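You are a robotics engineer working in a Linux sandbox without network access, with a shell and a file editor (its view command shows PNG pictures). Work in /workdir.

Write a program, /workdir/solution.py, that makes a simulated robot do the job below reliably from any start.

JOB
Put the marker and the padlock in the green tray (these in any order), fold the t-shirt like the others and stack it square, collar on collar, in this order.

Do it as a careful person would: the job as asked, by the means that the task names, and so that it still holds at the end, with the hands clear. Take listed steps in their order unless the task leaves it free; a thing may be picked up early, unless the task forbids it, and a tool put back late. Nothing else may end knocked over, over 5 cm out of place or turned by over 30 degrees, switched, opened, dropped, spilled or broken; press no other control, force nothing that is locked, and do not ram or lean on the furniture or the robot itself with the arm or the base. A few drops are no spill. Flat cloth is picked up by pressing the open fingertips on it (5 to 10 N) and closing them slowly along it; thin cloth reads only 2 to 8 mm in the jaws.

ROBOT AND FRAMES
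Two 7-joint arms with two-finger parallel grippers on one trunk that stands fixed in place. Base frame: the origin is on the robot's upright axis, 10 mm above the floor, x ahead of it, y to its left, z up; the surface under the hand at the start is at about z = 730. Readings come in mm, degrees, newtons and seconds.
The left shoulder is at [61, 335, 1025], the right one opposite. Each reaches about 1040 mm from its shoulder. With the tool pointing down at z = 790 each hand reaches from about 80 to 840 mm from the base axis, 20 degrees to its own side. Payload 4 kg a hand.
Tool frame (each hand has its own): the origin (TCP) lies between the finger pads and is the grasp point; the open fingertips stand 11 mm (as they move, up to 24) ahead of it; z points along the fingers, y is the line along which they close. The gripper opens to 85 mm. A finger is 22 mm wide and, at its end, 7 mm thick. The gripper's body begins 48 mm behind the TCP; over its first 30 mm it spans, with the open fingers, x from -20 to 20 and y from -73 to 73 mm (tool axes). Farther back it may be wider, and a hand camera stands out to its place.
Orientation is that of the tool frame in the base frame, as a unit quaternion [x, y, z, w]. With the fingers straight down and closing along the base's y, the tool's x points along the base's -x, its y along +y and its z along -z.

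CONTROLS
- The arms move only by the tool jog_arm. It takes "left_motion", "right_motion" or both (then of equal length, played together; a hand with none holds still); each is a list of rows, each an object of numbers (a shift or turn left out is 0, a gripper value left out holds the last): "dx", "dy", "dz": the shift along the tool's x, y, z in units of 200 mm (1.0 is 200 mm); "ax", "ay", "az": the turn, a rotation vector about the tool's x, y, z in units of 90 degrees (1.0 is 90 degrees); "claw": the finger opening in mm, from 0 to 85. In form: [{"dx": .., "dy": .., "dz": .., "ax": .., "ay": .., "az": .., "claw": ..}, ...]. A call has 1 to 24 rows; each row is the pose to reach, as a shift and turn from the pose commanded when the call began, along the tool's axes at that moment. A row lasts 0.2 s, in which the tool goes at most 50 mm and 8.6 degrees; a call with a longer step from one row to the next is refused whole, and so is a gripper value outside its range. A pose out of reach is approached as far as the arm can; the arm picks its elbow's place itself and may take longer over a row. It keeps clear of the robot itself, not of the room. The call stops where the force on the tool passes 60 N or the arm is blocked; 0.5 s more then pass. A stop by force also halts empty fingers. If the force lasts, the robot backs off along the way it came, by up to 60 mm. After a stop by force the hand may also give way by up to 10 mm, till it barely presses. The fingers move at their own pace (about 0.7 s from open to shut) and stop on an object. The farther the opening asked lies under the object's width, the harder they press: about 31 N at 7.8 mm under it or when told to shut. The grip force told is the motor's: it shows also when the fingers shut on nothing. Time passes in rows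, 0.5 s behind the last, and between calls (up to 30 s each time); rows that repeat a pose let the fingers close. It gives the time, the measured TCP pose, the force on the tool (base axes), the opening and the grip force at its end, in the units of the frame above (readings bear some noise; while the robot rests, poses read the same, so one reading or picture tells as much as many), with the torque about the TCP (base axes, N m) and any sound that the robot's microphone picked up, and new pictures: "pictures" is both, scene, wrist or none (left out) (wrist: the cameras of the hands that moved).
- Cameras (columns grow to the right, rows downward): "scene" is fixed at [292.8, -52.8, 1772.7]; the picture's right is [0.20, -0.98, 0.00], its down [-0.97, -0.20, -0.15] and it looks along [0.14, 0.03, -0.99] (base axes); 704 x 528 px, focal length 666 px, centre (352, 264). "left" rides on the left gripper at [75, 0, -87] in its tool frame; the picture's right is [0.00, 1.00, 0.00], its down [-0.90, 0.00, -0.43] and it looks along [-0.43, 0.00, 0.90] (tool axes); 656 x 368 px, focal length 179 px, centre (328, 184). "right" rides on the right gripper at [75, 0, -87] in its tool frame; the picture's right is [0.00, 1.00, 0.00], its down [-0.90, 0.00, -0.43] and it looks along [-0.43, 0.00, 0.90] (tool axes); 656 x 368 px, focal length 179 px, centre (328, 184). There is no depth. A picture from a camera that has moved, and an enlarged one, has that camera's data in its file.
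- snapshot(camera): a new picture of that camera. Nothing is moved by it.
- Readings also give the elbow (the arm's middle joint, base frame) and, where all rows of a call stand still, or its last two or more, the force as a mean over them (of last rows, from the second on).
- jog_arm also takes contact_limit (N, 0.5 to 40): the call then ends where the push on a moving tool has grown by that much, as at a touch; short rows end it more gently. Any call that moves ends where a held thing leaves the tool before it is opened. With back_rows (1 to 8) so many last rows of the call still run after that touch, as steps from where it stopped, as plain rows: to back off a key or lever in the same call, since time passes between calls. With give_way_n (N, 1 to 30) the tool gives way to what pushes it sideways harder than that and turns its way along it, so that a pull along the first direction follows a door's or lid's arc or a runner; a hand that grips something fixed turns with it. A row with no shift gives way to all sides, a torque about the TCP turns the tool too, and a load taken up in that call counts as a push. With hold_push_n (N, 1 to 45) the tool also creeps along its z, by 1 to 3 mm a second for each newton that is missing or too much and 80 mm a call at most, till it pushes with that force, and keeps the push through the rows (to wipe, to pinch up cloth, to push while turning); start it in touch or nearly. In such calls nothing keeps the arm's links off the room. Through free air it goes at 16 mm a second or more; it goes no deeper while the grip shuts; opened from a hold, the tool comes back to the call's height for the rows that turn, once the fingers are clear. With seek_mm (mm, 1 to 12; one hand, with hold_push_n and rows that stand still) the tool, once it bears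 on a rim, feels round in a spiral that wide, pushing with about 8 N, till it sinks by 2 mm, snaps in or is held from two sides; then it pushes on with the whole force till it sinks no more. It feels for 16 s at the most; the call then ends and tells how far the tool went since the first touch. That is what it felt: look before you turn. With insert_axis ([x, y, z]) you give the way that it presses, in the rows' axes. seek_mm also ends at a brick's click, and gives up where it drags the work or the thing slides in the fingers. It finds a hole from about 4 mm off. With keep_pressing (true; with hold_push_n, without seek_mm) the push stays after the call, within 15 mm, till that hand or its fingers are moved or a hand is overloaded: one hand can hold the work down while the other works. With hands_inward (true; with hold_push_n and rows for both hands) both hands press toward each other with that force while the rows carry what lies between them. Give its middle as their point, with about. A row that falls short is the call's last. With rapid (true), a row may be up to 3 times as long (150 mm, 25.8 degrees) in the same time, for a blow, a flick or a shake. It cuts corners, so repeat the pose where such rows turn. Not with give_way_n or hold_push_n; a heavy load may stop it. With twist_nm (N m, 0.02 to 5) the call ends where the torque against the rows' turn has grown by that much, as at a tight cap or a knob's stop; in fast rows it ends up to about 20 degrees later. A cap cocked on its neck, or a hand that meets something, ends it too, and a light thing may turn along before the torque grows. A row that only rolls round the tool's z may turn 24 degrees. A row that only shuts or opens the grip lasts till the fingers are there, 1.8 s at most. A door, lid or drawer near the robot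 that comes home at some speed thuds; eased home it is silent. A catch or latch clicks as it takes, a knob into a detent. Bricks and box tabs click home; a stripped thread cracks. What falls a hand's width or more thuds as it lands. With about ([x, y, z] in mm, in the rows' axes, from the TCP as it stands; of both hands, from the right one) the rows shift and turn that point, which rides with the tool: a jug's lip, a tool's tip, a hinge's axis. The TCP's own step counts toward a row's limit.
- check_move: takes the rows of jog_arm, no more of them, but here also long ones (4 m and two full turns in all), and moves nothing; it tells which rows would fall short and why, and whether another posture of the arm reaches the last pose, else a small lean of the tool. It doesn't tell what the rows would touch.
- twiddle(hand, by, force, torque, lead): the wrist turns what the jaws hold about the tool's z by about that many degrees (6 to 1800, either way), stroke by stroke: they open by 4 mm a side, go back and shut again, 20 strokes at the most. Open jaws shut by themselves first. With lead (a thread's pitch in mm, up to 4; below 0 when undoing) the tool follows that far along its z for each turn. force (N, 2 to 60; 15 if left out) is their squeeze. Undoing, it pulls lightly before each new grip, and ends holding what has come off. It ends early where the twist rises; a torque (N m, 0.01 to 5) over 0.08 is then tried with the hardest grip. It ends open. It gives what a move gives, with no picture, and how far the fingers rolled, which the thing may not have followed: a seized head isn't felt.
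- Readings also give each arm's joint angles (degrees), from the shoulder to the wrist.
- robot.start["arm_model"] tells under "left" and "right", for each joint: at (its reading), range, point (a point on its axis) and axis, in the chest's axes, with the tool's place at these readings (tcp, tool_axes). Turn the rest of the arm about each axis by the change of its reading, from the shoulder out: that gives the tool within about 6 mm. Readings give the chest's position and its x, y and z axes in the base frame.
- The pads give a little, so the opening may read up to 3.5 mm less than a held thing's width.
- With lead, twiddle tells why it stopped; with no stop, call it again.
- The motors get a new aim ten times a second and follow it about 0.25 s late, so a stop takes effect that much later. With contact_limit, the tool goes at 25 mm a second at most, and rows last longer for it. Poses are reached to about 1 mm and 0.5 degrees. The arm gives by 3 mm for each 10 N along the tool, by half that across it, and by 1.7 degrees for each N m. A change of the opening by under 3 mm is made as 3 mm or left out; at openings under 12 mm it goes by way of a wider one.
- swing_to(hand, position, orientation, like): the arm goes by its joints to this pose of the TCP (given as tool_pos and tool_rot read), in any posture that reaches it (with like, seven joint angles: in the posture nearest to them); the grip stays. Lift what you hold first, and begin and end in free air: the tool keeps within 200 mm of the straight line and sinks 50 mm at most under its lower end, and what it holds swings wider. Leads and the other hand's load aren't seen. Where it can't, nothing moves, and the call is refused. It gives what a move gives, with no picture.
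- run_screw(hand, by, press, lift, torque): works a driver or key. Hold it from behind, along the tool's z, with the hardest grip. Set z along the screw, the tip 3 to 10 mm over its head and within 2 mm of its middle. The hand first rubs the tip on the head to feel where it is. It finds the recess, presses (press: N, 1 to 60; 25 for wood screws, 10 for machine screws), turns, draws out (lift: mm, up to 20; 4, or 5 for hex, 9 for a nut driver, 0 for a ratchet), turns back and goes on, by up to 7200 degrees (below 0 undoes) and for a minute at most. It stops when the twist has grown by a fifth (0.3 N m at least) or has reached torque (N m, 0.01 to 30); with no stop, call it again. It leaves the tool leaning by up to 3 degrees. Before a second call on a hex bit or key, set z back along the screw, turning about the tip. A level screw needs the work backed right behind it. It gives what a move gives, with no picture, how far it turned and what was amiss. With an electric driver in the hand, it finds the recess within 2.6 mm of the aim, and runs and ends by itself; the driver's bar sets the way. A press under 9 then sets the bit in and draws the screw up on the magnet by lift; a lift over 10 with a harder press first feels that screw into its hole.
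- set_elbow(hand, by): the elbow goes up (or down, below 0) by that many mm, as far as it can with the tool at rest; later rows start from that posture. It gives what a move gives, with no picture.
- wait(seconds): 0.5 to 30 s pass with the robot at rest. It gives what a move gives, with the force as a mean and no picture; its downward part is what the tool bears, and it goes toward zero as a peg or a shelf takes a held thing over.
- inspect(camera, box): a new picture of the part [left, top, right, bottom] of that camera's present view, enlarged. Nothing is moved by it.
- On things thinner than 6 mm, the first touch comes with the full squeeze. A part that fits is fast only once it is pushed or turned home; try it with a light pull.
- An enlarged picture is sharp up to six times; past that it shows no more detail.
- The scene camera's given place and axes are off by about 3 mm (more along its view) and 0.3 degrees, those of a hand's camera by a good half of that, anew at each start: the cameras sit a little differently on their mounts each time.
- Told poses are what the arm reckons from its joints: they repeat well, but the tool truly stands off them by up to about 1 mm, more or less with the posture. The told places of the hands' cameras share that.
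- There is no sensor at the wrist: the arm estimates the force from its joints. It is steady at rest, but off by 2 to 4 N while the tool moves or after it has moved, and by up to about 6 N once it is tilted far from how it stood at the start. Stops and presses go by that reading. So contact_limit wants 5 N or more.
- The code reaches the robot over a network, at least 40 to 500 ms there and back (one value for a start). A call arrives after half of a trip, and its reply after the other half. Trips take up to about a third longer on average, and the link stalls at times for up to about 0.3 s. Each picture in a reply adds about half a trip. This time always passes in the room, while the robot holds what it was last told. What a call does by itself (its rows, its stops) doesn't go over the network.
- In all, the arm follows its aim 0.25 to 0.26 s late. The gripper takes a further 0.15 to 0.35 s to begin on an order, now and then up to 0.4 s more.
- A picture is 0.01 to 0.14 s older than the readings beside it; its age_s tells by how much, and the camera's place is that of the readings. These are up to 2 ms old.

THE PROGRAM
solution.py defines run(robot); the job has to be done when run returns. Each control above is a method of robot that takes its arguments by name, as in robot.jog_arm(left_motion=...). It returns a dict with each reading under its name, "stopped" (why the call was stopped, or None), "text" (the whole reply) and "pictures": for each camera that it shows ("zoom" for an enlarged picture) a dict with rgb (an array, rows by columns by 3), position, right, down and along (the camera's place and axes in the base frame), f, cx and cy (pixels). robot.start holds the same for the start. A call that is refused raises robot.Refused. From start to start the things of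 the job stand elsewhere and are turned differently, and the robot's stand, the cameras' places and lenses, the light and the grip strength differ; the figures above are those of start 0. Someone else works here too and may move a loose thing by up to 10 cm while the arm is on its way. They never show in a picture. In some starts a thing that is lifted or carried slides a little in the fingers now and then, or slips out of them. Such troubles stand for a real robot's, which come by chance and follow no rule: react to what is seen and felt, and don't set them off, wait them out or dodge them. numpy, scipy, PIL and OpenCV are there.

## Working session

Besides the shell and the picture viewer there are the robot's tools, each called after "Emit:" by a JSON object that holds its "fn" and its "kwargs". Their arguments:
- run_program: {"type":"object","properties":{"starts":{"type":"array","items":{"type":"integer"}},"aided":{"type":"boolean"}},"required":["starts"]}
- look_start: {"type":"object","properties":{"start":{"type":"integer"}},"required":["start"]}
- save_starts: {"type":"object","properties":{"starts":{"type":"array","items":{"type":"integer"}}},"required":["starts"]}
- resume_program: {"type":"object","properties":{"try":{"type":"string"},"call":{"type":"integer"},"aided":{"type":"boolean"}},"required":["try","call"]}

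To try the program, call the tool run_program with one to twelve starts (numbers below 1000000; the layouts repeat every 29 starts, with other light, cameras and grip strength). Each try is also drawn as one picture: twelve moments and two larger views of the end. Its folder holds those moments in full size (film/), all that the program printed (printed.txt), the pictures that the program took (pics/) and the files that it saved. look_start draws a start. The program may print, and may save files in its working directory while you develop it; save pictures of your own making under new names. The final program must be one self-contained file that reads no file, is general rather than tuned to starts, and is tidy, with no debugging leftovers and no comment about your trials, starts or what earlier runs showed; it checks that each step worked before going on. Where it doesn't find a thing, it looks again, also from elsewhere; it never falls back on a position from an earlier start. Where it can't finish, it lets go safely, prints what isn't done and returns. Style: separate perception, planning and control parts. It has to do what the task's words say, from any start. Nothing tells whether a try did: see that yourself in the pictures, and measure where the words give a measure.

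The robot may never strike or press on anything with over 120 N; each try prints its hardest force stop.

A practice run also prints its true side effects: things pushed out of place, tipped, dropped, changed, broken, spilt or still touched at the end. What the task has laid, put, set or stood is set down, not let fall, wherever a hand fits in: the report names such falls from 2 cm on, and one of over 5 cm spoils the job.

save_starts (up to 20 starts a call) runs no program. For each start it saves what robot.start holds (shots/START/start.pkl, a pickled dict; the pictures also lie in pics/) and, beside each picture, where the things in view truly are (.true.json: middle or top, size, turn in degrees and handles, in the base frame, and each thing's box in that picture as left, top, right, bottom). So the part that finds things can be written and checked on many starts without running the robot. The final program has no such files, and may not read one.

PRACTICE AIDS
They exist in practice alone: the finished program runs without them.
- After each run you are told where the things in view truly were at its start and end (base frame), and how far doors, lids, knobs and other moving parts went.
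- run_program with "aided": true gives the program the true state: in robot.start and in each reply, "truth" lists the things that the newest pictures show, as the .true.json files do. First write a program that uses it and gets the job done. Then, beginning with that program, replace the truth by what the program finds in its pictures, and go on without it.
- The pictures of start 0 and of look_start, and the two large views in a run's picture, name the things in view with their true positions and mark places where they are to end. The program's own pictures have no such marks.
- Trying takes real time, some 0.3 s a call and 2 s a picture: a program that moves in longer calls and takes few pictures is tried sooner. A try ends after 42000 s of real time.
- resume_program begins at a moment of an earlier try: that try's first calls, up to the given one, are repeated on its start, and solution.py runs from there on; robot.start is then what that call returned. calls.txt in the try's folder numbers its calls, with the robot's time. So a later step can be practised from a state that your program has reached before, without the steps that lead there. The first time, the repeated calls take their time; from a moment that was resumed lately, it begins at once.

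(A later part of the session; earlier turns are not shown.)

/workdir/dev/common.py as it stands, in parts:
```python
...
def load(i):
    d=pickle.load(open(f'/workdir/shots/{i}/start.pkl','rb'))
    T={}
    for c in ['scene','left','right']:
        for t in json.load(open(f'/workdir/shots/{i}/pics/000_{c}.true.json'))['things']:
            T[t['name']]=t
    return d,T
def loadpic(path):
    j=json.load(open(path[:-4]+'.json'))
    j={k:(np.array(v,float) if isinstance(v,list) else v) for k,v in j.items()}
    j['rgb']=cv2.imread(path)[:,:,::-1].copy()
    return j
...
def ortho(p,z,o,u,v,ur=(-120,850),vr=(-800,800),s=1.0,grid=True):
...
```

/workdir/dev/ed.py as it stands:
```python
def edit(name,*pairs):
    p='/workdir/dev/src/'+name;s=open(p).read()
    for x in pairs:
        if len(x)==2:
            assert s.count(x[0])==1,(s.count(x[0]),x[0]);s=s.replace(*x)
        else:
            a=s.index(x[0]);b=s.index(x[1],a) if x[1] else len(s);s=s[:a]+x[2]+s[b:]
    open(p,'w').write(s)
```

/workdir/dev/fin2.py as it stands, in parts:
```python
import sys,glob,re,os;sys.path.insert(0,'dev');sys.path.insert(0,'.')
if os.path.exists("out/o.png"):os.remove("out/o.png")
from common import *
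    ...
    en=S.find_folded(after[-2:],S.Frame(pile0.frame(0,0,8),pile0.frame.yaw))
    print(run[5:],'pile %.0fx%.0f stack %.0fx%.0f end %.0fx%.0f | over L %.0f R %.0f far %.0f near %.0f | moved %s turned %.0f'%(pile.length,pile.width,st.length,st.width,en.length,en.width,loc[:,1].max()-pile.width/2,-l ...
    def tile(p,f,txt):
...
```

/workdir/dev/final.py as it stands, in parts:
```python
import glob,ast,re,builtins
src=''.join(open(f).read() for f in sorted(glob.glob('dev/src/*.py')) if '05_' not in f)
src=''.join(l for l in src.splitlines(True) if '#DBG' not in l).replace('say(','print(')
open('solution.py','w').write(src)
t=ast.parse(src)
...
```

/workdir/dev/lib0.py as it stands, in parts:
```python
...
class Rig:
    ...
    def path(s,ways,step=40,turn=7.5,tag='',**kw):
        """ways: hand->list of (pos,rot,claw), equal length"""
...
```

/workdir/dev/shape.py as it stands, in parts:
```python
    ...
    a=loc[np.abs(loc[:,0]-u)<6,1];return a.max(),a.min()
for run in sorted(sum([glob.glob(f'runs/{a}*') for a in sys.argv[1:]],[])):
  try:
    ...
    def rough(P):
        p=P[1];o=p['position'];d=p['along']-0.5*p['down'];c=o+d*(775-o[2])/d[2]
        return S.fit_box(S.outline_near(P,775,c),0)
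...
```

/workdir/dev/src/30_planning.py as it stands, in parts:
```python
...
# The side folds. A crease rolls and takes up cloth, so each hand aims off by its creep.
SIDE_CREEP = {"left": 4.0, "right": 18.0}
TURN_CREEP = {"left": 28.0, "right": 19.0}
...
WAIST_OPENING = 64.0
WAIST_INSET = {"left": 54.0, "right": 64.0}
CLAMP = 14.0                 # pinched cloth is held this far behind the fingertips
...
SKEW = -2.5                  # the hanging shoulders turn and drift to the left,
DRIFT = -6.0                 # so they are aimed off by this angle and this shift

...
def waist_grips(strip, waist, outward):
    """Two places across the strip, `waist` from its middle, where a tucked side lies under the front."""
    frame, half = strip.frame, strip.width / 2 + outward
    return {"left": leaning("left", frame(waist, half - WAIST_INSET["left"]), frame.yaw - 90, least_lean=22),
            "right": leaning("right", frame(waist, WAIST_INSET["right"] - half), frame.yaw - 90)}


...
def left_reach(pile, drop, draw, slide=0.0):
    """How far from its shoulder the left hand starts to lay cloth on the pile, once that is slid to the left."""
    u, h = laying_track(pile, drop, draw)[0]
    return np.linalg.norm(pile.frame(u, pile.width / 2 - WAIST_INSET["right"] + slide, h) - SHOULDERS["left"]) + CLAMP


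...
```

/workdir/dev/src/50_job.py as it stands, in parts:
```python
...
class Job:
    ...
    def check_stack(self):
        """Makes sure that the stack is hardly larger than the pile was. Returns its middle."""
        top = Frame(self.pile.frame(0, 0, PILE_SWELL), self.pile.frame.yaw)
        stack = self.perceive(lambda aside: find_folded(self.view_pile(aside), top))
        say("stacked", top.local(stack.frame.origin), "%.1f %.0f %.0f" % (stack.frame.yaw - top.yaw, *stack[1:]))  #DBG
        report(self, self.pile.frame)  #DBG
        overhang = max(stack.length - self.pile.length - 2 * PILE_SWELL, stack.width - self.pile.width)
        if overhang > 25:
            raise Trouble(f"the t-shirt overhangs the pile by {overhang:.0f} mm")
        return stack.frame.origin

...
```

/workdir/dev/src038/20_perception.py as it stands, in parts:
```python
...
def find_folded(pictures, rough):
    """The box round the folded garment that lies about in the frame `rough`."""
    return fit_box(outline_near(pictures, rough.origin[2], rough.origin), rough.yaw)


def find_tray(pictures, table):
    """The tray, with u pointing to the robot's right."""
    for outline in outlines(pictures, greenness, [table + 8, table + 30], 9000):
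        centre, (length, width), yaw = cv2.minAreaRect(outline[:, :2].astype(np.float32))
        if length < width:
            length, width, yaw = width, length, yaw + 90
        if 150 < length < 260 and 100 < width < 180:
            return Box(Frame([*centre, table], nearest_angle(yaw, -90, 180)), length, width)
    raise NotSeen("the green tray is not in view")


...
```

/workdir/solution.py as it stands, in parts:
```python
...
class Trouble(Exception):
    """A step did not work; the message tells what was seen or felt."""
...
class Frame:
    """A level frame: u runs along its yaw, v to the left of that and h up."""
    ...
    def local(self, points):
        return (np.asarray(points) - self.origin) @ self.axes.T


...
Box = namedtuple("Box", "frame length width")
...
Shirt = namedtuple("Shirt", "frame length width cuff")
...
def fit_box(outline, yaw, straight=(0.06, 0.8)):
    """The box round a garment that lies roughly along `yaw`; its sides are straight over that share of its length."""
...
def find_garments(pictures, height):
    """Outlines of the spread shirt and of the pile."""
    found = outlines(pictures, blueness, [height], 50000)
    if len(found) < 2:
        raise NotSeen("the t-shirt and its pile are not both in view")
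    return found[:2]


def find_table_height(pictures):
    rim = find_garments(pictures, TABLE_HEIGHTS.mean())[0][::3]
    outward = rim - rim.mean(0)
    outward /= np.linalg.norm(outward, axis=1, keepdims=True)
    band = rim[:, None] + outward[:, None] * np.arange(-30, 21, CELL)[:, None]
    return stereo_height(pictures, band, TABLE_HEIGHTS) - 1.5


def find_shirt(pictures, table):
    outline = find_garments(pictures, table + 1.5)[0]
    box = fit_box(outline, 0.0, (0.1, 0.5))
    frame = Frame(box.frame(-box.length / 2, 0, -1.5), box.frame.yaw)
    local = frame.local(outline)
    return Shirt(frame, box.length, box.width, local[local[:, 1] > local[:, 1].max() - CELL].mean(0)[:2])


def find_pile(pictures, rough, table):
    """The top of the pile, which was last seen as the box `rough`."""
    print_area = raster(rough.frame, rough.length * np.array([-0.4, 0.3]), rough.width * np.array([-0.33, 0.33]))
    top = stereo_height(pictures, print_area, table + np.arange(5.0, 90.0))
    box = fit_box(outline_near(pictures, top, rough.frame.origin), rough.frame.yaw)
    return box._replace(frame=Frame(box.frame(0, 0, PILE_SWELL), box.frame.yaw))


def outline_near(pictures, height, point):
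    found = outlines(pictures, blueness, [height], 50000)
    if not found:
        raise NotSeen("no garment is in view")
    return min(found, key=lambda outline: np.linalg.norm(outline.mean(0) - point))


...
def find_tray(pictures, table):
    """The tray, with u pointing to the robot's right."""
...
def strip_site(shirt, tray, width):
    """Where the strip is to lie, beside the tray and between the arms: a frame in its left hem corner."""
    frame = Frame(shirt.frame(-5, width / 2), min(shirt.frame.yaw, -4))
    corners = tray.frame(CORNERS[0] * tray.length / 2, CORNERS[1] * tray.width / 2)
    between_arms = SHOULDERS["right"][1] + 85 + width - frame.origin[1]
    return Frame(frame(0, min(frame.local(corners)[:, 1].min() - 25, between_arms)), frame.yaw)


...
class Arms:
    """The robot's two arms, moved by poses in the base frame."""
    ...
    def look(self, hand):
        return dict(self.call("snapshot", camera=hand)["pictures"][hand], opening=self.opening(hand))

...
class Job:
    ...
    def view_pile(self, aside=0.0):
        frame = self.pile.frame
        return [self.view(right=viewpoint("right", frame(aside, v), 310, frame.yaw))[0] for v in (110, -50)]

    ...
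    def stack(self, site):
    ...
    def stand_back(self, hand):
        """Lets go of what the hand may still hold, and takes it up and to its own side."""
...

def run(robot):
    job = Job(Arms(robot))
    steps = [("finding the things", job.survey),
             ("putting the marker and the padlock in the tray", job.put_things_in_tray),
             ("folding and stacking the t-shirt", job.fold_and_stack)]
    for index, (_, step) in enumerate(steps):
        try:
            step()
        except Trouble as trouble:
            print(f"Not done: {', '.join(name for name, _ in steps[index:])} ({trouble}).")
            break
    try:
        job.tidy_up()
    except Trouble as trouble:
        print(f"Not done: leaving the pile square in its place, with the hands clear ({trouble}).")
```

```bash
cd /workdir && cp solution.py dev/final038.py && grep -n "INSET" dev/src037/*.py | cut -c1-230; cat > dev/mk_resume.py <<'EOF'
import sys,glob;sys.path[:0]=['dev','.']
from common import *
import final038 as S
run=sys.argv[1];extra=sys.argv[2] if len(sys.argv)>2 else ''
ld=lambda f:dict(loadpic(f),opening=85)
LL=sorted(glob.glob(f'runs/{run}/pics/*_left.png'));R=sorted(glob.glob(f'runs/{run}/pics/*_right.png'))
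P=[ld(f) for f in LL[1:4]+R[1:4]]
tab=S.find_table_height(P);sh=S.find_shirt(P,tab);tray=S.find_tray(P,tab)
pile=S.find_pile([ld(f) for f in R[4:6]],S.fit_box(S.find_garments(P,tab+30)[1],sh.frame.yaw),tab)
site=S.strip_site(sh,tray,pile.width-4)
F=lambda f:f'Frame({f.origin.round(1).tolist()},{f.yaw:.2f})'
src=''.join(open(f).read() for f in sorted(glob.glob('dev/src/*.py')) if '05_' not in f)
src=''.join(l for l in src.splitlines(True) if '#DBG' not in l).replace('say(','print(')
src+=f'''
{extra}
def run(robot):
    job=Job(Arms(robot));job.table={tab};job.pile=Box({F(pile.frame)},{pile.length:.1f},{pile.width:.1f});job.fold_width={pile.width-4:.1f}
    job.shirt=Shirt(None,{sh.length:.1f},{sh.width:.1f},None)
    job.stack({F(site)});job.stand_back("left");job.arms.look("left")
    import pickle
    f=job.pile.frame
    pickle.dump(([dict(p,rgb=np.asarray(p["rgb"])) for p in job.view_pile()],f.origin,f.yaw),open("res.pkl","wb"))
'''
open('solution.py','w').write(src)
c=[l.split() for l in open(f'runs/{run}/calls.txt')];sn=[int(x[0]) for x in c if x[-1]=='snapshot'];print('resume at',sn[-8],tab)
EOF
cat > dev/fin3.py <<'EOF'
import sys,glob,os;sys.path[:0]=['dev','.']
from common import *
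import final038 as S
ims=[]
for run in sorted(sum([glob.glob(f'runs/{a}*') for a in sys.argv[1:]],[])):
    P,o,y=pickle.load(open(run+'/res.pkl','rb'));f=S.Frame(o+[0,0,8],y)
    l1,l2=(f.local(S.outline_near([p],o[2]+8,o)) for p in P)
    print(run[5:],'L %.0f R %.0f'%(l1[l1[:,0]>0,1].max(),l2[l2[:,0]>0,1].min()))
    im=ortho(P[0],o[2]+8,o,f.ahead,f.left,(-215,215),(-180,180),1.33,False)
    cv2.rectangle(im,(135-102,161-132),(135+102,161+132),(255,0,0),1);cv2.putText(im,run[5:],(4,14),0,.5,(255,0,0),1);ims.append(im)
cv2.imwrite('out/o.png',np.hstack(ims)[...,::-1])
EOF
python dev/mk_resume.py 039_start304 'WAIST_INSET={"left":76.0,"right":68.0}'
```

```text
dev/src037/30_planning.py:198:    return {"left": leaning("left", frame(waist, half - INSET[0] + 8), frame.yaw - 90, LEFT_LEAN),
dev/src037/30_planning.py:199:            "right": leaning("right", frame(waist, INSET[1] - half), frame.yaw - 90)}
dev/src037/30_planning.py:212:    return np.linalg.norm(pile.frame(u, pile.width / 2 - INSET[0] + slide, h) - SHOULDERS["left"]) + CLAMP
dev/src037/30_planning.py:269:INSET = (62.0, 64.0)
resume at 63 732.5
```

Emit:
{"fn": "resume_program", "kwargs": {"try": "039_start304", "call": 63, "aided": false}}

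```text
start 304: the program ran to its end; ended at 184 s after 23 calls; force stops 0; side effects: wj pile was pushed out of place; picture: runs/041_start304/film.png
truly, at the start (base frame, mm): marker middle [323.0, 224.0, 742.0], turned 7.0 degrees; finds top [474.0, 264.0, 736.0], turned -90.0 degrees; padlock middle [301.0, 327.0, 740.0], turned -73.0 degrees; blue t-shirt middle [606.0, -127.0, 735.0], its own corners (two of the hem, then the upper outer ends) [[237.0, -373.0, 734.0], [240.0, 125.0, 734.0], [791.0, 234.0, 734.0], [785.0, -490.0, 734.0]], the middle of its top edge [919.0, -129.0, 734.0], 100% lying open; green tray middle [474.0, 264.0, 747.0], turned -90.0 degrees
truly, at the end (base frame, mm): marker middle [445.0, 252.0, 746.0], turned -90.0 degrees; finds top [474.0, 264.0, 736.0], turned -90.0 degrees; padlock middle [486.0, 306.0, 744.0], turned -180.0 degrees; blue t-shirt middle [393.0, -454.0, 786.0], its own corners (two of the hem, then the upper outer ends) [[546.0, -420.0, 773.0], [555.0, -504.0, 777.0], [466.0, -410.0, 800.0], [477.0, -510.0, 789.0]], the middle of its top edge [563.0, -449.0, 778.0], 26% lying open; folded blue t-shirt middle [398.0, -453.0, 762.0], turned -87.0 degrees; folded blue t-shirt middle [412.0, -453.0, 741.0], turned -90.0 degrees; green tray middle [474.0, 264.0, 747.0], turned -90.0 degrees
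```

```bash
cd /workdir && python dev/mk_resume.py 039_start304 ''
```

```text
resume at 63 732.5
```

Emit:
{"fn": "resume_program", "kwargs": {"try": "039_start304", "call": 63, "aided": false}}

```text
start 304: the program ran to its end; ended at 184 s after 23 calls; force stops 0; side effects: wj pile was pushed out of place; picture: runs/042_start304/film.png
truly, at the start (base frame, mm): marker middle [323.0, 224.0, 742.0], turned 7.0 degrees; finds top [474.0, 264.0, 736.0], turned -90.0 degrees; padlock middle [301.0, 327.0, 740.0], turned -73.0 degrees; blue t-shirt middle [606.0, -127.0, 735.0], its own corners (two of the hem, then the upper outer ends) [[237.0, -373.0, 734.0], [240.0, 125.0, 734.0], [791.0, 234.0, 734.0], [785.0, -490.0, 734.0]], the middle of its top edge [919.0, -129.0, 734.0], 100% lying open; green tray middle [474.0, 264.0, 747.0], turned -90.0 degrees
truly, at the end (base frame, mm): marker middle [445.0, 252.0, 746.0], turned -90.0 degrees; finds top [474.0, 264.0, 736.0], turned -90.0 degrees; padlock middle [486.0, 306.0, 744.0], turned -180.0 degrees; blue t-shirt middle [394.0, -452.0, 785.0], its own corners (two of the hem, then the upper outer ends) [[549.0, -374.0, 773.0], [552.0, -506.0, 784.0], [476.0, -440.0, 795.0], [494.0, -481.0, 786.0]], the middle of its top edge [565.0, -442.0, 773.0], 27% lying open; folded blue t-shirt middle [397.0, -458.0, 762.0], turned -87.0 degrees; folded blue t-shirt middle [412.0, -458.0, 741.0], turned -89.0 degrees; green tray middle [474.0, 264.0, 747.0], turned -90.0 degrees
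```

```bash
cd /workdir && python dev/mk_resume.py 040_start315 'WAIST_INSET={"left":76.0,"right":68.0}'; python dev/fin3.py 041 042
```

```text
resume at 63 743.5
041_start304 L 139 R -144
042_start304 L 161 R -139
```

Emit:
{"fn": "resume_program", "kwargs": {"try": "040_start315", "call": 63, "aided": false}}

```text
start 315: the program ran to its end; ended at 213 s after 23 calls; force stops 0; side effects: wj pile was pushed out of place; picture: runs/043_start315/film.png
truly, at the start (base frame, mm): marker middle [520.0, 277.0, 754.0], turned 140.0 degrees; finds top [624.0, 110.0, 749.0], turned -95.0 degrees; padlock middle [477.0, 64.0, 753.0], turned -129.0 degrees; blue t-shirt middle [722.0, -291.0, 747.0], its own corners (two of the hem, then the upper outer ends) [[333.0, -504.0, 747.0], [380.0, -9.0, 747.0], [937.0, 52.0, 746.0], [869.0, -669.0, 746.0]], the middle of its top edge [1034.0, -321.0, 747.0], 100% lying open; green tray middle [624.0, 110.0, 760.0], turned -95.0 degrees
truly, at the end (base frame, mm): marker middle [602.0, 123.0, 758.0], turned 85.0 degrees; finds top [624.0, 110.0, 749.0], turned -95.0 degrees; padlock middle [636.0, 68.0, 757.0], turned 175.0 degrees; blue t-shirt middle [492.0, -471.0, 799.0], its own corners (two of the hem, then the upper outer ends) [[643.0, -440.0, 792.0], [624.0, -509.0, 793.0], [577.0, -465.0, 805.0], [562.0, -516.0, 813.0]], the middle of its top edge [666.0, -495.0, 786.0], 27% lying open; folded blue t-shirt middle [499.0, -466.0, 774.0], turned -93.0 degrees; folded blue t-shirt middle [514.0, -468.0, 754.0], turned -95.0 degrees; green tray middle [624.0, 110.0, 760.0], turned -95.0 degrees
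```

```bash
cd /workdir && python dev/mk_resume.py 040_start322 'WAIST_INSET={"left":76.0,"right":68.0}'
```

```text
resume at 63 736.5
```

Emit:
{"fn": "resume_program", "kwargs": {"try": "040_start322", "call": 63, "aided": false}}

```text
start 322: the program ran to its end; ended at 195 s after 23 calls; force stops 0; side effects: wj pile was pushed out of place; picture: runs/044_start322/film.png
truly, at the start (base frame, mm): marker middle [382.0, 4.0, 743.0], turned 7.0 degrees; finds top [581.0, 47.0, 738.0], turned -97.0 degrees; padlock middle [512.0, 231.0, 742.0], turned 52.0 degrees; blue t-shirt middle [668.0, -356.0, 736.0], its own corners (two of the hem, then the upper outer ends) [[273.0, -559.0, 735.0], [333.0, -65.0, 735.0], [892.0, -18.0, 735.0], [805.0, -737.0, 735.0]], the middle of its top edge [979.0, -394.0, 735.0], 100% lying open; green tray middle [581.0, 47.0, 749.0], turned -97.0 degrees
truly, at the end (base frame, mm): marker middle [554.0, 36.0, 747.0], turned -97.0 degrees; finds top [581.0, 47.0, 738.0], turned -97.0 degrees; padlock middle [599.0, 89.0, 746.0], turned -6.0 degrees; blue t-shirt middle [437.0, -530.0, 791.0], its own corners (two of the hem, then the upper outer ends) [[577.0, -541.0, 789.0], [598.0, -578.0, 779.0], [526.0, -506.0, 807.0], [499.0, -546.0, 790.0]], the middle of its top edge [601.0, -555.0, 774.0], 25% lying open; folded blue t-shirt middle [445.0, -523.0, 763.0], turned -95.0 degrees; folded blue t-shirt middle [459.0, -525.0, 743.0], turned -97.0 degrees; green tray middle [581.0, 47.0, 749.0], turned -97.0 degrees
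```

```bash
cd /workdir && python dev/fin3.py 041 042 043 044
```

```text
041_start304 L 139 R -144
042_start304 L 161 R -139
043_start315 L 141 R -155
044_start322 L 141 R -153
```

View /workdir/out/o.png

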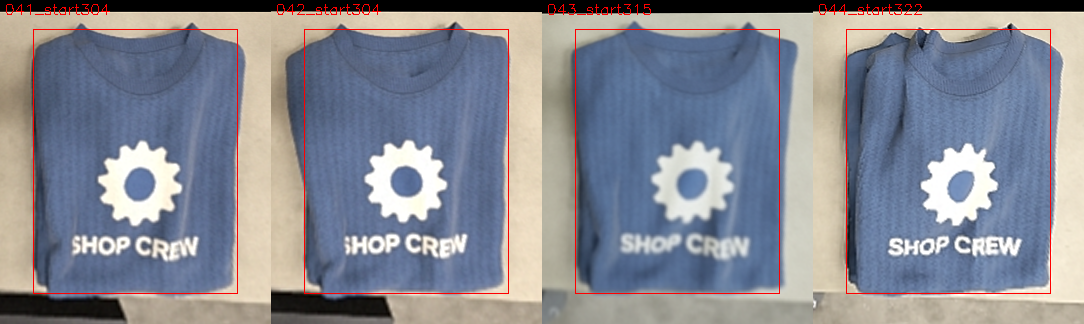

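```bash
cd /workdir && python dev/mk_resume.py 040_start322 'WAIST_INSET={"left":65.0,"right":65.0};DRIFT=0.0'
```

```text
resume at 63 736.5
```

Emit:
{"fn": "resume_program", "kwargs": {"try": "040_start322", "call": 63, "aided": false}}

```text
start 322: the program ran to its end; ended at 193 s after 23 calls; force stops 0; side effects: wj pile was pushed out of place; picture: runs/045_start322/film.png
truly, at the start (base frame, mm): marker middle [382.0, 4.0, 743.0], turned 7.0 degrees; finds top [581.0, 47.0, 738.0], turned -97.0 degrees; padlock middle [512.0, 231.0, 742.0], turned 52.0 degrees; blue t-shirt middle [668.0, -356.0, 736.0], its own corners (two of the hem, then the upper outer ends) [[273.0, -559.0, 735.0], [333.0, -65.0, 735.0], [892.0, -18.0, 735.0], [805.0, -737.0, 735.0]], the middle of its top edge [979.0, -394.0, 735.0], 100% lying open; green tray middle [581.0, 47.0, 749.0], turned -97.0 degrees
truly, at the end (base frame, mm): marker middle [554.0, 36.0, 747.0], turned -97.0 degrees; finds top [581.0, 47.0, 738.0], turned -97.0 degrees; padlock middle [599.0, 89.0, 746.0], turned -6.0 degrees; blue t-shirt middle [433.0, -517.0, 788.0], its own corners (two of the hem, then the upper outer ends) [[586.0, -488.0, 778.0], [594.0, -577.0, 778.0], [515.0, -527.0, 808.0], [511.0, -527.0, 789.0]], the middle of its top edge [605.0, -537.0, 774.0], 27% lying open; folded blue t-shirt middle [440.0, -520.0, 763.0], turned -94.0 degrees; folded blue t-shirt middle [455.0, -521.0, 743.0], turned -96.0 degrees; green tray middle [581.0, 47.0, 749.0], turned -97.0 degrees
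```

```bash
cd /workdir && python dev/mk_resume.py 040_start315 'WAIST_INSET={"left":65.0,"right":65.0};DRIFT=0.0'
```

```text
resume at 63 743.5
```

Emit:
{"fn": "resume_program", "kwargs": {"try": "040_start315", "call": 63, "aided": false}}

```text
start 315: the program ran to its end; ended at 210 s after 23 calls; force stops 0; side effects: wj pile was pushed out of place; picture: runs/046_start315/film.png
truly, at the start (base frame, mm): marker middle [520.0, 277.0, 754.0], turned 140.0 degrees; finds top [624.0, 110.0, 749.0], turned -95.0 degrees; padlock middle [477.0, 64.0, 753.0], turned -129.0 degrees; blue t-shirt middle [722.0, -291.0, 747.0], its own corners (two of the hem, then the upper outer ends) [[333.0, -504.0, 747.0], [380.0, -9.0, 747.0], [937.0, 52.0, 746.0], [869.0, -669.0, 746.0]], the middle of its top edge [1034.0, -321.0, 747.0], 100% lying open; green tray middle [624.0, 110.0, 760.0], turned -95.0 degrees
truly, at the end (base frame, mm): marker middle [602.0, 123.0, 758.0], turned 85.0 degrees; finds top [624.0, 110.0, 749.0], turned -95.0 degrees; padlock middle [636.0, 68.0, 757.0], turned 175.0 degrees; blue t-shirt middle [493.0, -469.0, 798.0], its own corners (two of the hem, then the upper outer ends) [[643.0, -431.0, 790.0], [639.0, -513.0, 789.0], [576.0, -467.0, 814.0], [583.0, -502.0, 801.0]], the middle of its top edge [664.0, -488.0, 786.0], 27% lying open; folded blue t-shirt middle [498.0, -467.0, 774.0], turned -93.0 degrees; folded blue t-shirt middle [513.0, -468.0, 754.0], turned -95.0 degrees; green tray middle [624.0, 110.0, 760.0], turned -95.0 degrees
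```

```bash
cd /workdir && python dev/mk_resume.py 039_start304 'WAIST_INSET={"left":65.0,"right":65.0};DRIFT=0.0'
```

```text
resume at 63 732.5
```

Emit:
{"fn": "resume_program", "kwargs": {"try": "039_start304", "call": 63, "aided": false}}

```text
start 304: the program ran to its end; ended at 186 s after 23 calls; force stops 0; side effects: wj pile was pushed out of place; picture: runs/047_start304/film.png
truly, at the start (base frame, mm): marker middle [323.0, 224.0, 742.0], turned 7.0 degrees; finds top [474.0, 264.0, 736.0], turned -90.0 degrees; padlock middle [301.0, 327.0, 740.0], turned -73.0 degrees; blue t-shirt middle [606.0, -127.0, 735.0], its own corners (two of the hem, then the upper outer ends) [[237.0, -373.0, 734.0], [240.0, 125.0, 734.0], [791.0, 234.0, 734.0], [785.0, -490.0, 734.0]], the middle of its top edge [919.0, -129.0, 734.0], 100% lying open; green tray middle [474.0, 264.0, 747.0], turned -90.0 degrees
truly, at the end (base frame, mm): marker middle [445.0, 252.0, 746.0], turned -90.0 degrees; finds top [474.0, 264.0, 736.0], turned -90.0 degrees; padlock middle [486.0, 306.0, 744.0], turned -180.0 degrees; blue t-shirt middle [393.0, -451.0, 786.0], its own corners (two of the hem, then the upper outer ends) [[545.0, -400.0, 774.0], [557.0, -493.0, 778.0], [470.0, -411.0, 801.0], [487.0, -502.0, 792.0]], the middle of its top edge [565.0, -441.0, 773.0], 27% lying open; folded blue t-shirt middle [398.0, -458.0, 762.0], turned -88.0 degrees; folded blue t-shirt middle [413.0, -458.0, 741.0], turned -90.0 degrees; green tray middle [474.0, 264.0, 747.0], turned -90.0 degrees
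```

```bash
cd /workdir && cp dev/final038.py solution.py; python dev/fin3.py 045 046 047
```

```text
045_start322 L 152 R -137
046_start315 L 150 R -149
047_start304 L 153 R -138
```

View /workdir/out/o.png

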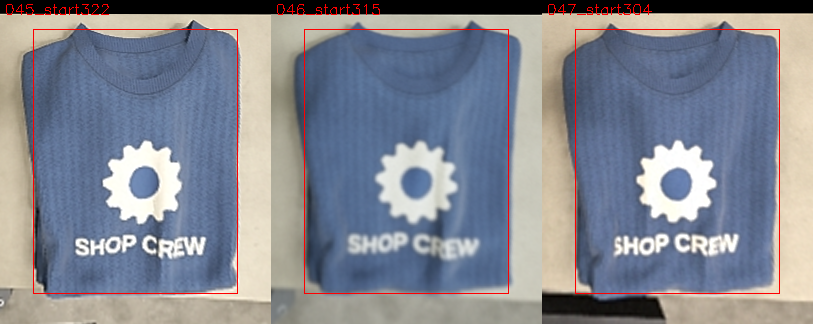

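```bash
cd /workdir && cat > /tmp/ptp.py <<'EOF'
import sys,glob;sys.path[:0]=['dev','.']
from common import *
import final038 as S
for run in sorted(sum([glob.glob(f'runs/{a}*') for a in ('038','039','040')],[])):
    L=sorted(glob.glob(run+'/pics/*_left.png'))[-1];R=sorted(glob.glob(run+'/pics/*_right.png'))
    ld=lambda f:dict(loadpic(f),opening=85)
    before=[ld(f) for f in R if f<L][-2:];after=[ld(f) for f in R if f>L]
    p=before[1];o=p['position'];d=p['along']-0.5*p['down'];c=o+d*(775-o[2])/d[2]
    pile=S.find_pile(before,S.fit_box(S.outline_near(before,775,c),0),735)
    top=S.Frame(pile.frame(0,0,8),pile.frame.yaw);out=[]
    for P in (after[:2],after[2:]):
        ol=S.outline_near(P,top.origin[2],top.origin)
        out+=[np.ptp(top.local(ol)[:,1])-pile.width]
    print(run[-3:],np.round(out),end='; ')
EOF
python /tmp/ptp.py
```

```text
205 [7. 7.]; 220 [10.  9.]; 300 [14. 14.]; 301 [10. 10.]; 302 [23. 22.]; 303 [5. 6.]; 304 [25. 23.]; 305 [11. 11.]; 306 [20. 20.]; 307 [11. 12.]; 308 [23. 22.]; 309 [16. 15.]; 310 [ 9. 10.]; 311 [7. 9.]; 312 [5. 4.]; 313 [7. 6.]; 314 [9. 8.]; 315 [29. 29.]; 316 [3. 3.]; 317 [8. 8.]; 318 [27. 25.]; 319 [ 8. 10.]; 320 [6. 8.]; 322 [27. 28.]; 323 [12. 12.]; 324 [26. 25.]; 
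```

```bash
cd /workdir && cat > /tmp/e3.py <<'EOF'
import sys; sys.path.insert(0,'/workdir/dev')
from ed import edit
edit('20_perception.py',
("def find_tray(",'''def find_stack(pictures, rough):
    """The same, but as wide as the outermost points lie apart, so that an overhanging shoulder counts."""
    outline = outline_near(pictures, rough.origin[2], rough.origin)
    box = fit_box(outline, rough.yaw)
    return box._replace(width=np.ptp(box.frame.local(outline)[:, 1]))


def find_tray('''))
edit('30_planning.py',
('WAIST_INSET = {"left": 54.0, "right": 64.0}','WAIST_INSET = 66.0           # held this far in, the tucked sides hang straight and do not swing out'),
('half - WAIST_INSET["left"]','half - WAIST_INSET'),
('WAIST_INSET["right"] - half','WAIST_INSET - half'),
('WAIST_INSET["right"] + slide','WAIST_INSET + slide'),
('DRIFT = -6.0','DRIFT = -3.0'),
('SIDE_CREEP = {"left": 4.0, "right": 18.0}','SIDE_CREEP = {"left": 4.0, "right": 21.0}'))
edit('50_job.py',
("find_folded(self.view_pile(aside), top)","find_stack(self.view_pile(aside), top)"),
("""        overhang = max(""","""        growth = max("""),
("""        if overhang > 25:
            raise Trouble(f"the t-shirt overhangs the pile by {overhang:.0f} mm")""","""        if growth > 25:
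            raise Trouble(f"the stack is {growth:.0f} mm larger than the pile was")"""))
EOF
python /tmp/e3.py; python dev/final.py; diff solution.py dev/final038.py | grep -c '^<'
```

```text
undefined set()
unused {'__call__', None, '_', '__init__', 'run'}
1126 lines; long: []
17
```

Emit:
{"fn": "run_program", "kwargs": {"starts": [325,326,327,328,350,351,353,360,362,365,373,376], "aided": false}}

```text
start 325: the program ran to its end; ended at 219 s after 93 calls; force stops 0; side effects: none; picture: runs/048_start325/film.png
truly, at the start (base frame, mm): marker middle [335.0, 127.0, 743.0], turned -10.0 degrees; finds top [522.0, 230.0, 737.0], turned -85.0 degrees; padlock middle [356.0, 250.0, 741.0], turned 133.0 degrees; blue t-shirt middle [688.0, -148.0, 735.0], its own corners (two of the hem, then the upper outer ends) [[341.0, -426.0, 735.0], [302.0, 70.0, 735.0], [841.0, 227.0, 735.0], [898.0, -495.0, 734.0]], the middle of its top edge [1000.0, -124.0, 735.0], 100% lying open; green tray middle [522.0, 230.0, 748.0], turned -85.0 degrees
truly, at the end (base frame, mm): marker middle [499.0, 214.0, 747.0], turned -86.0 degrees; finds top [522.0, 230.0, 737.0], turned -85.0 degrees; padlock middle [534.0, 278.0, 745.0], turned 5.0 degrees; blue t-shirt middle [512.0, -599.0, 788.0], its own corners (two of the hem, then the upper outer ends) [[649.0, -569.0, 776.0], [679.0, -648.0, 778.0], [585.0, -552.0, 804.0], [593.0, -610.0, 786.0]], the middle of its top edge [680.0, -572.0, 774.0], 26% lying open; green tray middle [522.0, 230.0, 748.0], turned -85.0 degrees; folded blue t-shirt middle [519.0, -593.0, 763.0], turned -83.0 degrees; folded blue t-shirt middle [533.0, -590.0, 742.0], turned -84.0 degrees

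start 326: the program ran to its end; ended at 209 s after 98 calls; force stops 0; side effects: none; picture: runs/048_start326/film.png
truly, at the start (base frame, mm): marker middle [364.0, 250.0, 753.0], turned 7.0 degrees; finds top [531.0, 302.0, 747.0], turned -86.0 degrees; padlock middle [400.0, 337.0, 751.0], turned 138.0 degrees; blue t-shirt middle [691.0, -78.0, 745.0], its own corners (two of the hem, then the upper outer ends) [[341.0, -350.0, 745.0], [308.0, 146.0, 745.0], [849.0, 295.0, 745.0], [897.0, -427.0, 745.0]], the middle of its top edge [1004.0, -57.0, 745.0], 100% lying open; green tray middle [531.0, 302.0, 758.0], turned -86.0 degrees
truly, at the end (base frame, mm): marker middle [508.0, 292.0, 757.0], turned -86.0 degrees; finds top [531.0, 302.0, 747.0], turned -86.0 degrees; padlock middle [544.0, 345.0, 755.0], turned -177.0 degrees; blue t-shirt middle [509.0, -528.0, 796.0], its own corners (two of the hem, then the upper outer ends) [[633.0, -503.0, 795.0], [682.0, -598.0, 788.0], [571.0, -479.0, 810.0], [589.0, -537.0, 793.0]], the middle of its top edge [683.0, -534.0, 784.0], 26% lying open; folded blue t-shirt middle [518.0, -518.0, 773.0], turned -86.0 degrees; folded blue t-shirt middle [534.0, -517.0, 752.0], turned -88.0 degrees; green tray middle [531.0, 302.0, 758.0], turned -86.0 degrees

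start 327: the program ran to its end; ended at 220 s after 93 calls; force stops 0; side effects: none; picture: runs/048_start327/film.png
truly, at the start (base frame, mm): marker middle [450.0, 163.0, 756.0], turned -1.0 degrees; finds top [611.0, 155.0, 751.0], turned -97.0 degrees; padlock middle [503.0, 260.0, 755.0], turned -59.0 degrees; blue t-shirt middle [698.0, -249.0, 749.0], its own corners (two of the hem, then the upper outer ends) [[304.0, -451.0, 748.0], [363.0, 43.0, 748.0], [923.0, 89.0, 748.0], [836.0, -630.0, 748.0]], the middle of its top edge [1009.0, -286.0, 748.0], 100% lying open; green tray middle [611.0, 155.0, 762.0], turned -97.0 degrees
truly, at the end (base frame, mm): marker middle [585.0, 147.0, 760.0], turned -97.0 degrees; finds top [611.0, 155.0, 751.0], turned -97.0 degrees; padlock middle [631.0, 196.0, 759.0], turned 172.0 degrees; blue t-shirt middle [437.0, -657.0, 801.0], its own corners (two of the hem, then the upper outer ends) [[574.0, -641.0, 787.0], [568.0, -708.0, 795.0], [508.0, -596.0, 812.0], [513.0, -689.0, 798.0]], the middle of its top edge [614.0, -655.0, 787.0], 26% lying open; folded blue t-shirt middle [448.0, -654.0, 776.0], turned -93.0 degrees; green tray middle [611.0, 155.0, 762.0], turned -97.0 degrees; folded blue t-shirt middle [463.0, -651.0, 756.0], turned -95.0 degrees

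start 328: the program ran to its end; ended at 242 s after 93 calls; force stops 0; side effects: none; picture: runs/048_start328/film.png
truly, at the start (base frame, mm): marker middle [336.0, 145.0, 746.0], turned -19.0 degrees; finds top [475.0, 200.0, 741.0], turned -91.0 degrees; padlock middle [356.0, 383.0, 745.0], turned 61.0 degrees; blue t-shirt middle [602.0, -193.0, 739.0], its own corners (two of the hem, then the upper outer ends) [[229.0, -434.0, 739.0], [240.0, 64.0, 739.0], [792.0, 165.0, 738.0], [776.0, -559.0, 738.0]], the middle of its top edge [915.0, -200.0, 739.0], 100% lying open; green tray middle [475.0, 200.0, 752.0], turned -91.0 degrees
truly, at the end (base frame, mm): marker middle [444.0, 184.0, 750.0], turned -92.0 degrees; finds top [475.0, 200.0, 741.0], turned -91.0 degrees; padlock middle [491.0, 239.0, 749.0], turned -1.0 degrees; blue t-shirt middle [391.0, -643.0, 791.0], its own corners (two of the hem, then the upper outer ends) [[522.0, -617.0, 778.0], [541.0, -654.0, 785.0], [462.0, -589.0, 802.0], [469.0, -661.0, 785.0]], the middle of its top edge [568.0, -635.0, 778.0], 26% lying open; green tray middle [475.0, 200.0, 752.0], turned -91.0 degrees; folded blue t-shirt middle [402.0, -639.0, 766.0], turned -87.0 degrees; folded blue t-shirt middle [417.0, -634.0, 746.0], turned -88.0 degrees

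start 350: the program ran to its end; ended at 229 s after 93 calls; force stops 0; side effects: none; picture: runs/048_start350/film.png
truly, at the start (base frame, mm): marker middle [310.0, 31.0, 757.0], turned 15.0 degrees; finds top [488.0, 136.0, 751.0], turned -84.0 degrees; padlock middle [349.0, 279.0, 755.0], turned 116.0 degrees; blue t-shirt middle [662.0, -239.0, 749.0], its own corners (two of the hem, then the upper outer ends) [[322.0, -524.0, 749.0], [271.0, -29.0, 749.0], [806.0, 140.0, 749.0], [880.0, -580.0, 748.0]], the middle of its top edge [974.0, -207.0, 749.0], 100% lying open; green tray middle [488.0, 136.0, 762.0], turned -84.0 degrees
truly, at the end (base frame, mm): marker middle [471.0, 123.0, 761.0], turned -84.0 degrees; finds top [490.0, 136.0, 751.0], turned -84.0 degrees; padlock middle [504.0, 182.0, 759.0], turned 6.0 degrees; blue t-shirt middle [513.0, -705.0, 802.0], its own corners (two of the hem, then the upper outer ends) [[641.0, -685.0, 803.0], [681.0, -728.0, 792.0], [604.0, -678.0, 821.0], [584.0, -687.0, 799.0]], the middle of its top edge [683.0, -684.0, 796.0], 26% lying open; green tray middle [490.0, 136.0, 762.0], turned -84.0 degrees

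start 351: the program ran to its end; ended at 222 s after 93 calls; force stops 0; side effects: none; picture: runs/048_start351/film.png
truly, at the start (base frame, mm): marker middle [382.0, 4.0, 753.0], turned 7.0 degrees; finds top [581.0, 47.0, 747.0], turned -97.0 degrees; padlock middle [512.0, 231.0, 751.0], turned 52.0 degrees; blue t-shirt middle [668.0, -356.0, 746.0], its own corners (two of the hem, then the upper outer ends) [[273.0, -559.0, 745.0], [333.0, -65.0, 745.0], [892.0, -18.0, 745.0], [805.0, -737.0, 745.0]], the middle of its top edge [979.0, -394.0, 745.0], 100% lying open; green tray middle [581.0, 47.0, 758.0], turned -97.0 degrees
truly, at the end (base frame, mm): marker middle [558.0, 31.0, 757.0], turned -97.0 degrees; finds top [581.0, 47.0, 747.0], turned -97.0 degrees; padlock middle [599.0, 88.0, 755.0], turned -7.0 degrees; blue t-shirt middle [413.0, -762.0, 798.0], its own corners (two of the hem, then the upper outer ends) [[552.0, -740.0, 786.0], [564.0, -848.0, 791.0], [494.0, -734.0, 813.0], [487.0, -759.0, 795.0]], the middle of its top edge [591.0, -779.0, 786.0], 27% lying open; green tray middle [581.0, 47.0, 758.0], turned -97.0 degrees

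start 353: the program ran to its end; ended at 202 s after 93 calls; force stops 0; side effects: none; picture: runs/048_start353/film.png
truly, at the start (base frame, mm): marker middle [364.0, 292.0, 758.0], turned -151.0 degrees; finds top [513.0, 214.0, 752.0], turned -90.0 degrees; padlock middle [397.0, 140.0, 756.0], turned -86.0 degrees; blue t-shirt middle [651.0, -175.0, 751.0], its own corners (two of the hem, then the upper outer ends) [[286.0, -426.0, 750.0], [282.0, 71.0, 750.0], [831.0, 188.0, 750.0], [836.0, -536.0, 750.0]], the middle of its top edge [964.0, -173.0, 750.0], 100% lying open; green tray middle [513.0, 214.0, 763.0], turned -90.0 degrees
truly, at the end (base frame, mm): marker middle [486.0, 225.0, 762.0], turned 90.0 degrees; finds top [513.0, 214.0, 752.0], turned -90.0 degrees; padlock middle [527.0, 171.0, 760.0], turned -180.0 degrees; blue t-shirt middle [454.0, -626.0, 803.0], its own corners (two of the hem, then the upper outer ends) [[574.0, -587.0, 804.0], [603.0, -646.0, 797.0], [540.0, -602.0, 818.0], [526.0, -628.0, 802.0]], the middle of its top edge [627.0, -609.0, 789.0], 27% lying open; green tray middle [513.0, 214.0, 763.0], turned -90.0 degrees; folded blue t-shirt middle [462.0, -616.0, 778.0], turned -84.0 degrees; folded blue t-shirt middle [477.0, -609.0, 757.0], turned -85.0 degrees

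start 360: the program ran to its end; ended at 211 s after 93 calls; force stops 0; side effects: none; picture: runs/048_start360/film.png
truly, at the start (base frame, mm): marker middle [387.0, 86.0, 751.0], turned -10.0 degrees; finds top [530.0, 196.0, 745.0], turned -86.0 degrees; padlock middle [394.0, 204.0, 749.0], turned 47.0 degrees; blue t-shirt middle [692.0, -183.0, 744.0], its own corners (two of the hem, then the upper outer ends) [[342.0, -457.0, 743.0], [308.0, 40.0, 743.0], [849.0, 190.0, 743.0], [898.0, -532.0, 743.0]], the middle of its top edge [1004.0, -162.0, 743.0], 100% lying open; green tray middle [530.0, 196.0, 756.0], turned -86.0 degrees
truly, at the end (base frame, mm): marker middle [507.0, 180.0, 755.0], turned -86.0 degrees; finds top [530.0, 196.0, 745.0], turned -86.0 degrees; padlock middle [543.0, 237.0, 753.0], turned 3.0 degrees; blue t-shirt middle [517.0, -643.0, 794.0], its own corners (two of the hem, then the upper outer ends) [[643.0, -607.0, 784.0], [672.0, -682.0, 786.0], [596.0, -595.0, 806.0], [594.0, -648.0, 789.0]], the middle of its top edge [695.0, -628.0, 782.0], 26% lying open; green tray middle [530.0, 196.0, 756.0], turned -86.0 degrees; folded blue t-shirt middle [528.0, -634.0, 771.0], turned -83.0 degrees; folded blue t-shirt middle [542.0, -628.0, 751.0], turned -84.0 degrees

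start 362: the program ran to its end; ended at 223 s after 93 calls; force stops 0; side effects: none; picture: runs/048_start362/film.png
truly, at the start (base frame, mm): marker middle [323.0, 224.0, 750.0], turned 7.0 degrees; finds top [474.0, 264.0, 744.0], turned -90.0 degrees; padlock middle [301.0, 327.0, 748.0], turned -73.0 degrees; blue t-shirt middle [606.0, -127.0, 742.0], its own corners (two of the hem, then the upper outer ends) [[237.0, -373.0, 742.0], [240.0, 125.0, 742.0], [791.0, 234.0, 742.0], [785.0, -490.0, 741.0]], the middle of its top edge [919.0, -129.0, 742.0], 100% lying open; green tray middle [474.0, 264.0, 755.0], turned -90.0 degrees
truly, at the end (base frame, mm): marker middle [451.0, 251.0, 754.0], turned -90.0 degrees; finds top [474.0, 264.0, 744.0], turned -90.0 degrees; padlock middle [491.0, 302.0, 752.0], turned -179.0 degrees; blue t-shirt middle [393.0, -568.0, 794.0], its own corners (two of the hem, then the upper outer ends) [[523.0, -550.0, 781.0], [538.0, -589.0, 788.0], [452.0, -518.0, 804.0], [466.0, -596.0, 794.0]], the middle of its top edge [570.0, -556.0, 781.0], 26% lying open; folded blue t-shirt middle [402.0, -564.0, 769.0], turned -87.0 degrees; folded blue t-shirt middle [417.0, -561.0, 749.0], turned -89.0 degrees; green tray middle [474.0, 264.0, 755.0], turned -90.0 degrees

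start 365: the program ran to its end; ended at 233 s after 101 calls; force stops 0; side effects: none; picture: runs/048_start365/film.png
truly, at the start (base frame, mm): marker middle [328.0, 239.0, 753.0], turned 13.0 degrees; finds top [493.0, 263.0, 748.0], turned -91.0 degrees; padlock middle [359.0, 375.0, 752.0], turned -24.0 degrees; blue t-shirt middle [625.0, -128.0, 746.0], its own corners (two of the hem, then the upper outer ends) [[255.0, -374.0, 746.0], [260.0, 124.0, 746.0], [810.0, 232.0, 745.0], [803.0, -492.0, 745.0]], the middle of its top edge [938.0, -131.0, 746.0], 100% lying open; green tray middle [493.0, 263.0, 759.0], turned -91.0 degrees
truly, at the end (base frame, mm): marker middle [524.0, 251.0, 757.0], turned -93.0 degrees; finds top [493.0, 263.0, 748.0], turned -91.0 degrees; padlock middle [478.0, 309.0, 756.0], turned 0.0 degrees; blue t-shirt middle [408.0, -582.0, 798.0], its own corners (two of the hem, then the upper outer ends) [[539.0, -563.0, 785.0], [578.0, -676.0, 790.0], [466.0, -526.0, 801.0], [487.0, -591.0, 791.0]], the middle of its top edge [584.0, -573.0, 785.0], 26% lying open; folded blue t-shirt middle [414.0, -576.0, 773.0], turned -88.0 degrees; folded blue t-shirt middle [429.0, -574.0, 753.0], turned -90.0 degrees; green tray middle [493.0, 263.0, 759.0], turned -91.0 degrees
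Trying again: the jaws read 0.0 mm, which is not the padlock.

start 373: the program ran to its end; ended at 222 s after 93 calls; force stops 0; side effects: none; picture: runs/048_start373/film.png
truly, at the start (base frame, mm): marker middle [520.0, 277.0, 744.0], turned 140.0 degrees; finds top [624.0, 110.0, 739.0], turned -95.0 degrees; padlock middle [477.0, 64.0, 743.0], turned -129.0 degrees; blue t-shirt middle [722.0, -291.0, 737.0], its own corners (two of the hem, then the upper outer ends) [[333.0, -504.0, 736.0], [380.0, -9.0, 736.0], [937.0, 52.0, 736.0], [869.0, -669.0, 736.0]], the middle of its top edge [1034.0, -321.0, 736.0], 100% lying open; green tray middle [624.0, 110.0, 750.0], turned -95.0 degrees
truly, at the end (base frame, mm): marker middle [608.0, 121.0, 748.0], turned 85.0 degrees; blue t-shirt middle [480.0, -698.0, 790.0], its own corners (two of the hem, then the upper outer ends) [[625.0, -661.0, 782.0], [624.0, -786.0, 785.0], [571.0, -692.0, 811.0], [562.0, -742.0, 796.0]], the middle of its top edge [653.0, -694.0, 775.0], 27% lying open; green tray middle [624.0, 110.0, 750.0], turned -95.0 degrees

start 376: the program ran to its end; ended at 221 s after 93 calls; force stops 0; side effects: none; picture: runs/048_start376/film.png
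truly, at the start (base frame, mm): marker middle [400.0, 103.0, 749.0], turned -12.0 degrees; finds top [564.0, 202.0, 743.0], turned -93.0 degrees; padlock middle [444.0, 210.0, 747.0], turned -18.0 degrees; blue t-shirt middle [680.0, -194.0, 741.0], its own corners (two of the hem, then the upper outer ends) [[300.0, -424.0, 741.0], [325.0, 73.0, 741.0], [880.0, 158.0, 741.0], [843.0, -565.0, 741.0]], the middle of its top edge [992.0, -210.0, 741.0], 100% lying open; green tray middle [564.0, 202.0, 754.0], turned -93.0 degrees
truly, at the end (base frame, mm): marker middle [541.0, 190.0, 753.0], turned -92.0 degrees; finds top [565.0, 202.0, 743.0], turned -93.0 degrees; padlock middle [583.0, 239.0, 751.0], turned -3.0 degrees; blue t-shirt middle [452.0, -652.0, 793.0], its own corners (two of the hem, then the upper outer ends) [[579.0, -640.0, 788.0], [602.0, -677.0, 789.0], [515.0, -605.0, 809.0], [531.0, -684.0, 792.0]], the middle of its top edge [628.0, -653.0, 780.0], 26% lying open; green tray middle [565.0, 202.0, 754.0], turned -93.0 degrees; folded blue t-shirt middle [463.0, -650.0, 769.0], turned -88.0 degrees; folded blue t-shirt middle [478.0, -645.0, 748.0], turned -90.0 degrees
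```

```bash
cd /workdir && M=b python dev/fin2.py 048
```

```text
048_start325 pile 353x273 stack 360x272 end 364x272 | over L 2 R 6 far 9 near 9 | moved [8. 1.] turned 2 0
048_start326 pile 356x276 stack 360x284 end 360x284 | over L 1 R 21 far 7 near 20 | moved [ 3. -6.] turned -0 0
048_start327 pile 352x272 stack 364x267 end 366x268 | over L 1 R 1 far 11 near 18 | moved [11. -3.] turned 3 0
048_start328 pile 352x272 stack 367x266 end 360x267 | over L 2 R 5 far 8 near 19 | moved [ 9. -3.] turned 2 0
048_start350 pile 353x273 stack 358x278 end 356x279 | over L 2 R 20 far 4 near 2 | moved [ 11. -10.] turned 0 0
048_start351 pile 352x273 stack 363x275 end 364x277 | over L 1 R 9 far 9 near 9 | moved [11. -2.] turned 1 0
048_start353 pile 354x274 stack 362x275 end 361x276 | over L 1 R 12 far 7 near 2 | moved [ 10. -10.] turned 2 0
048_start360 pile 353x274 stack 362x278 end 363x279 | over L 1 R 16 far 9 near 5 | moved [ 12. -11.] turned 1 0
048_start362 pile 351x272 stack 372x267 end 364x268 | over L 3 R 4 far 11 near 19 | moved [ 7. -6.] turned 3 0
048_start365 pile 354x273 stack 363x269 end 363x272 | over L 1 R 9 far 12 near 14 | moved [ 7. -7.] turned 2 1
048_start373 pile 351x271 stack 359x274 end 357x274 | over L 18 R 1 far 8 near 17 | moved [13.  7.] turned 5 0
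048_start376 pile 352x273 stack 360x266 end 360x268 | over L 1 R 5 far 7 near 9 | moved [13. -4.] turned 3 0
```

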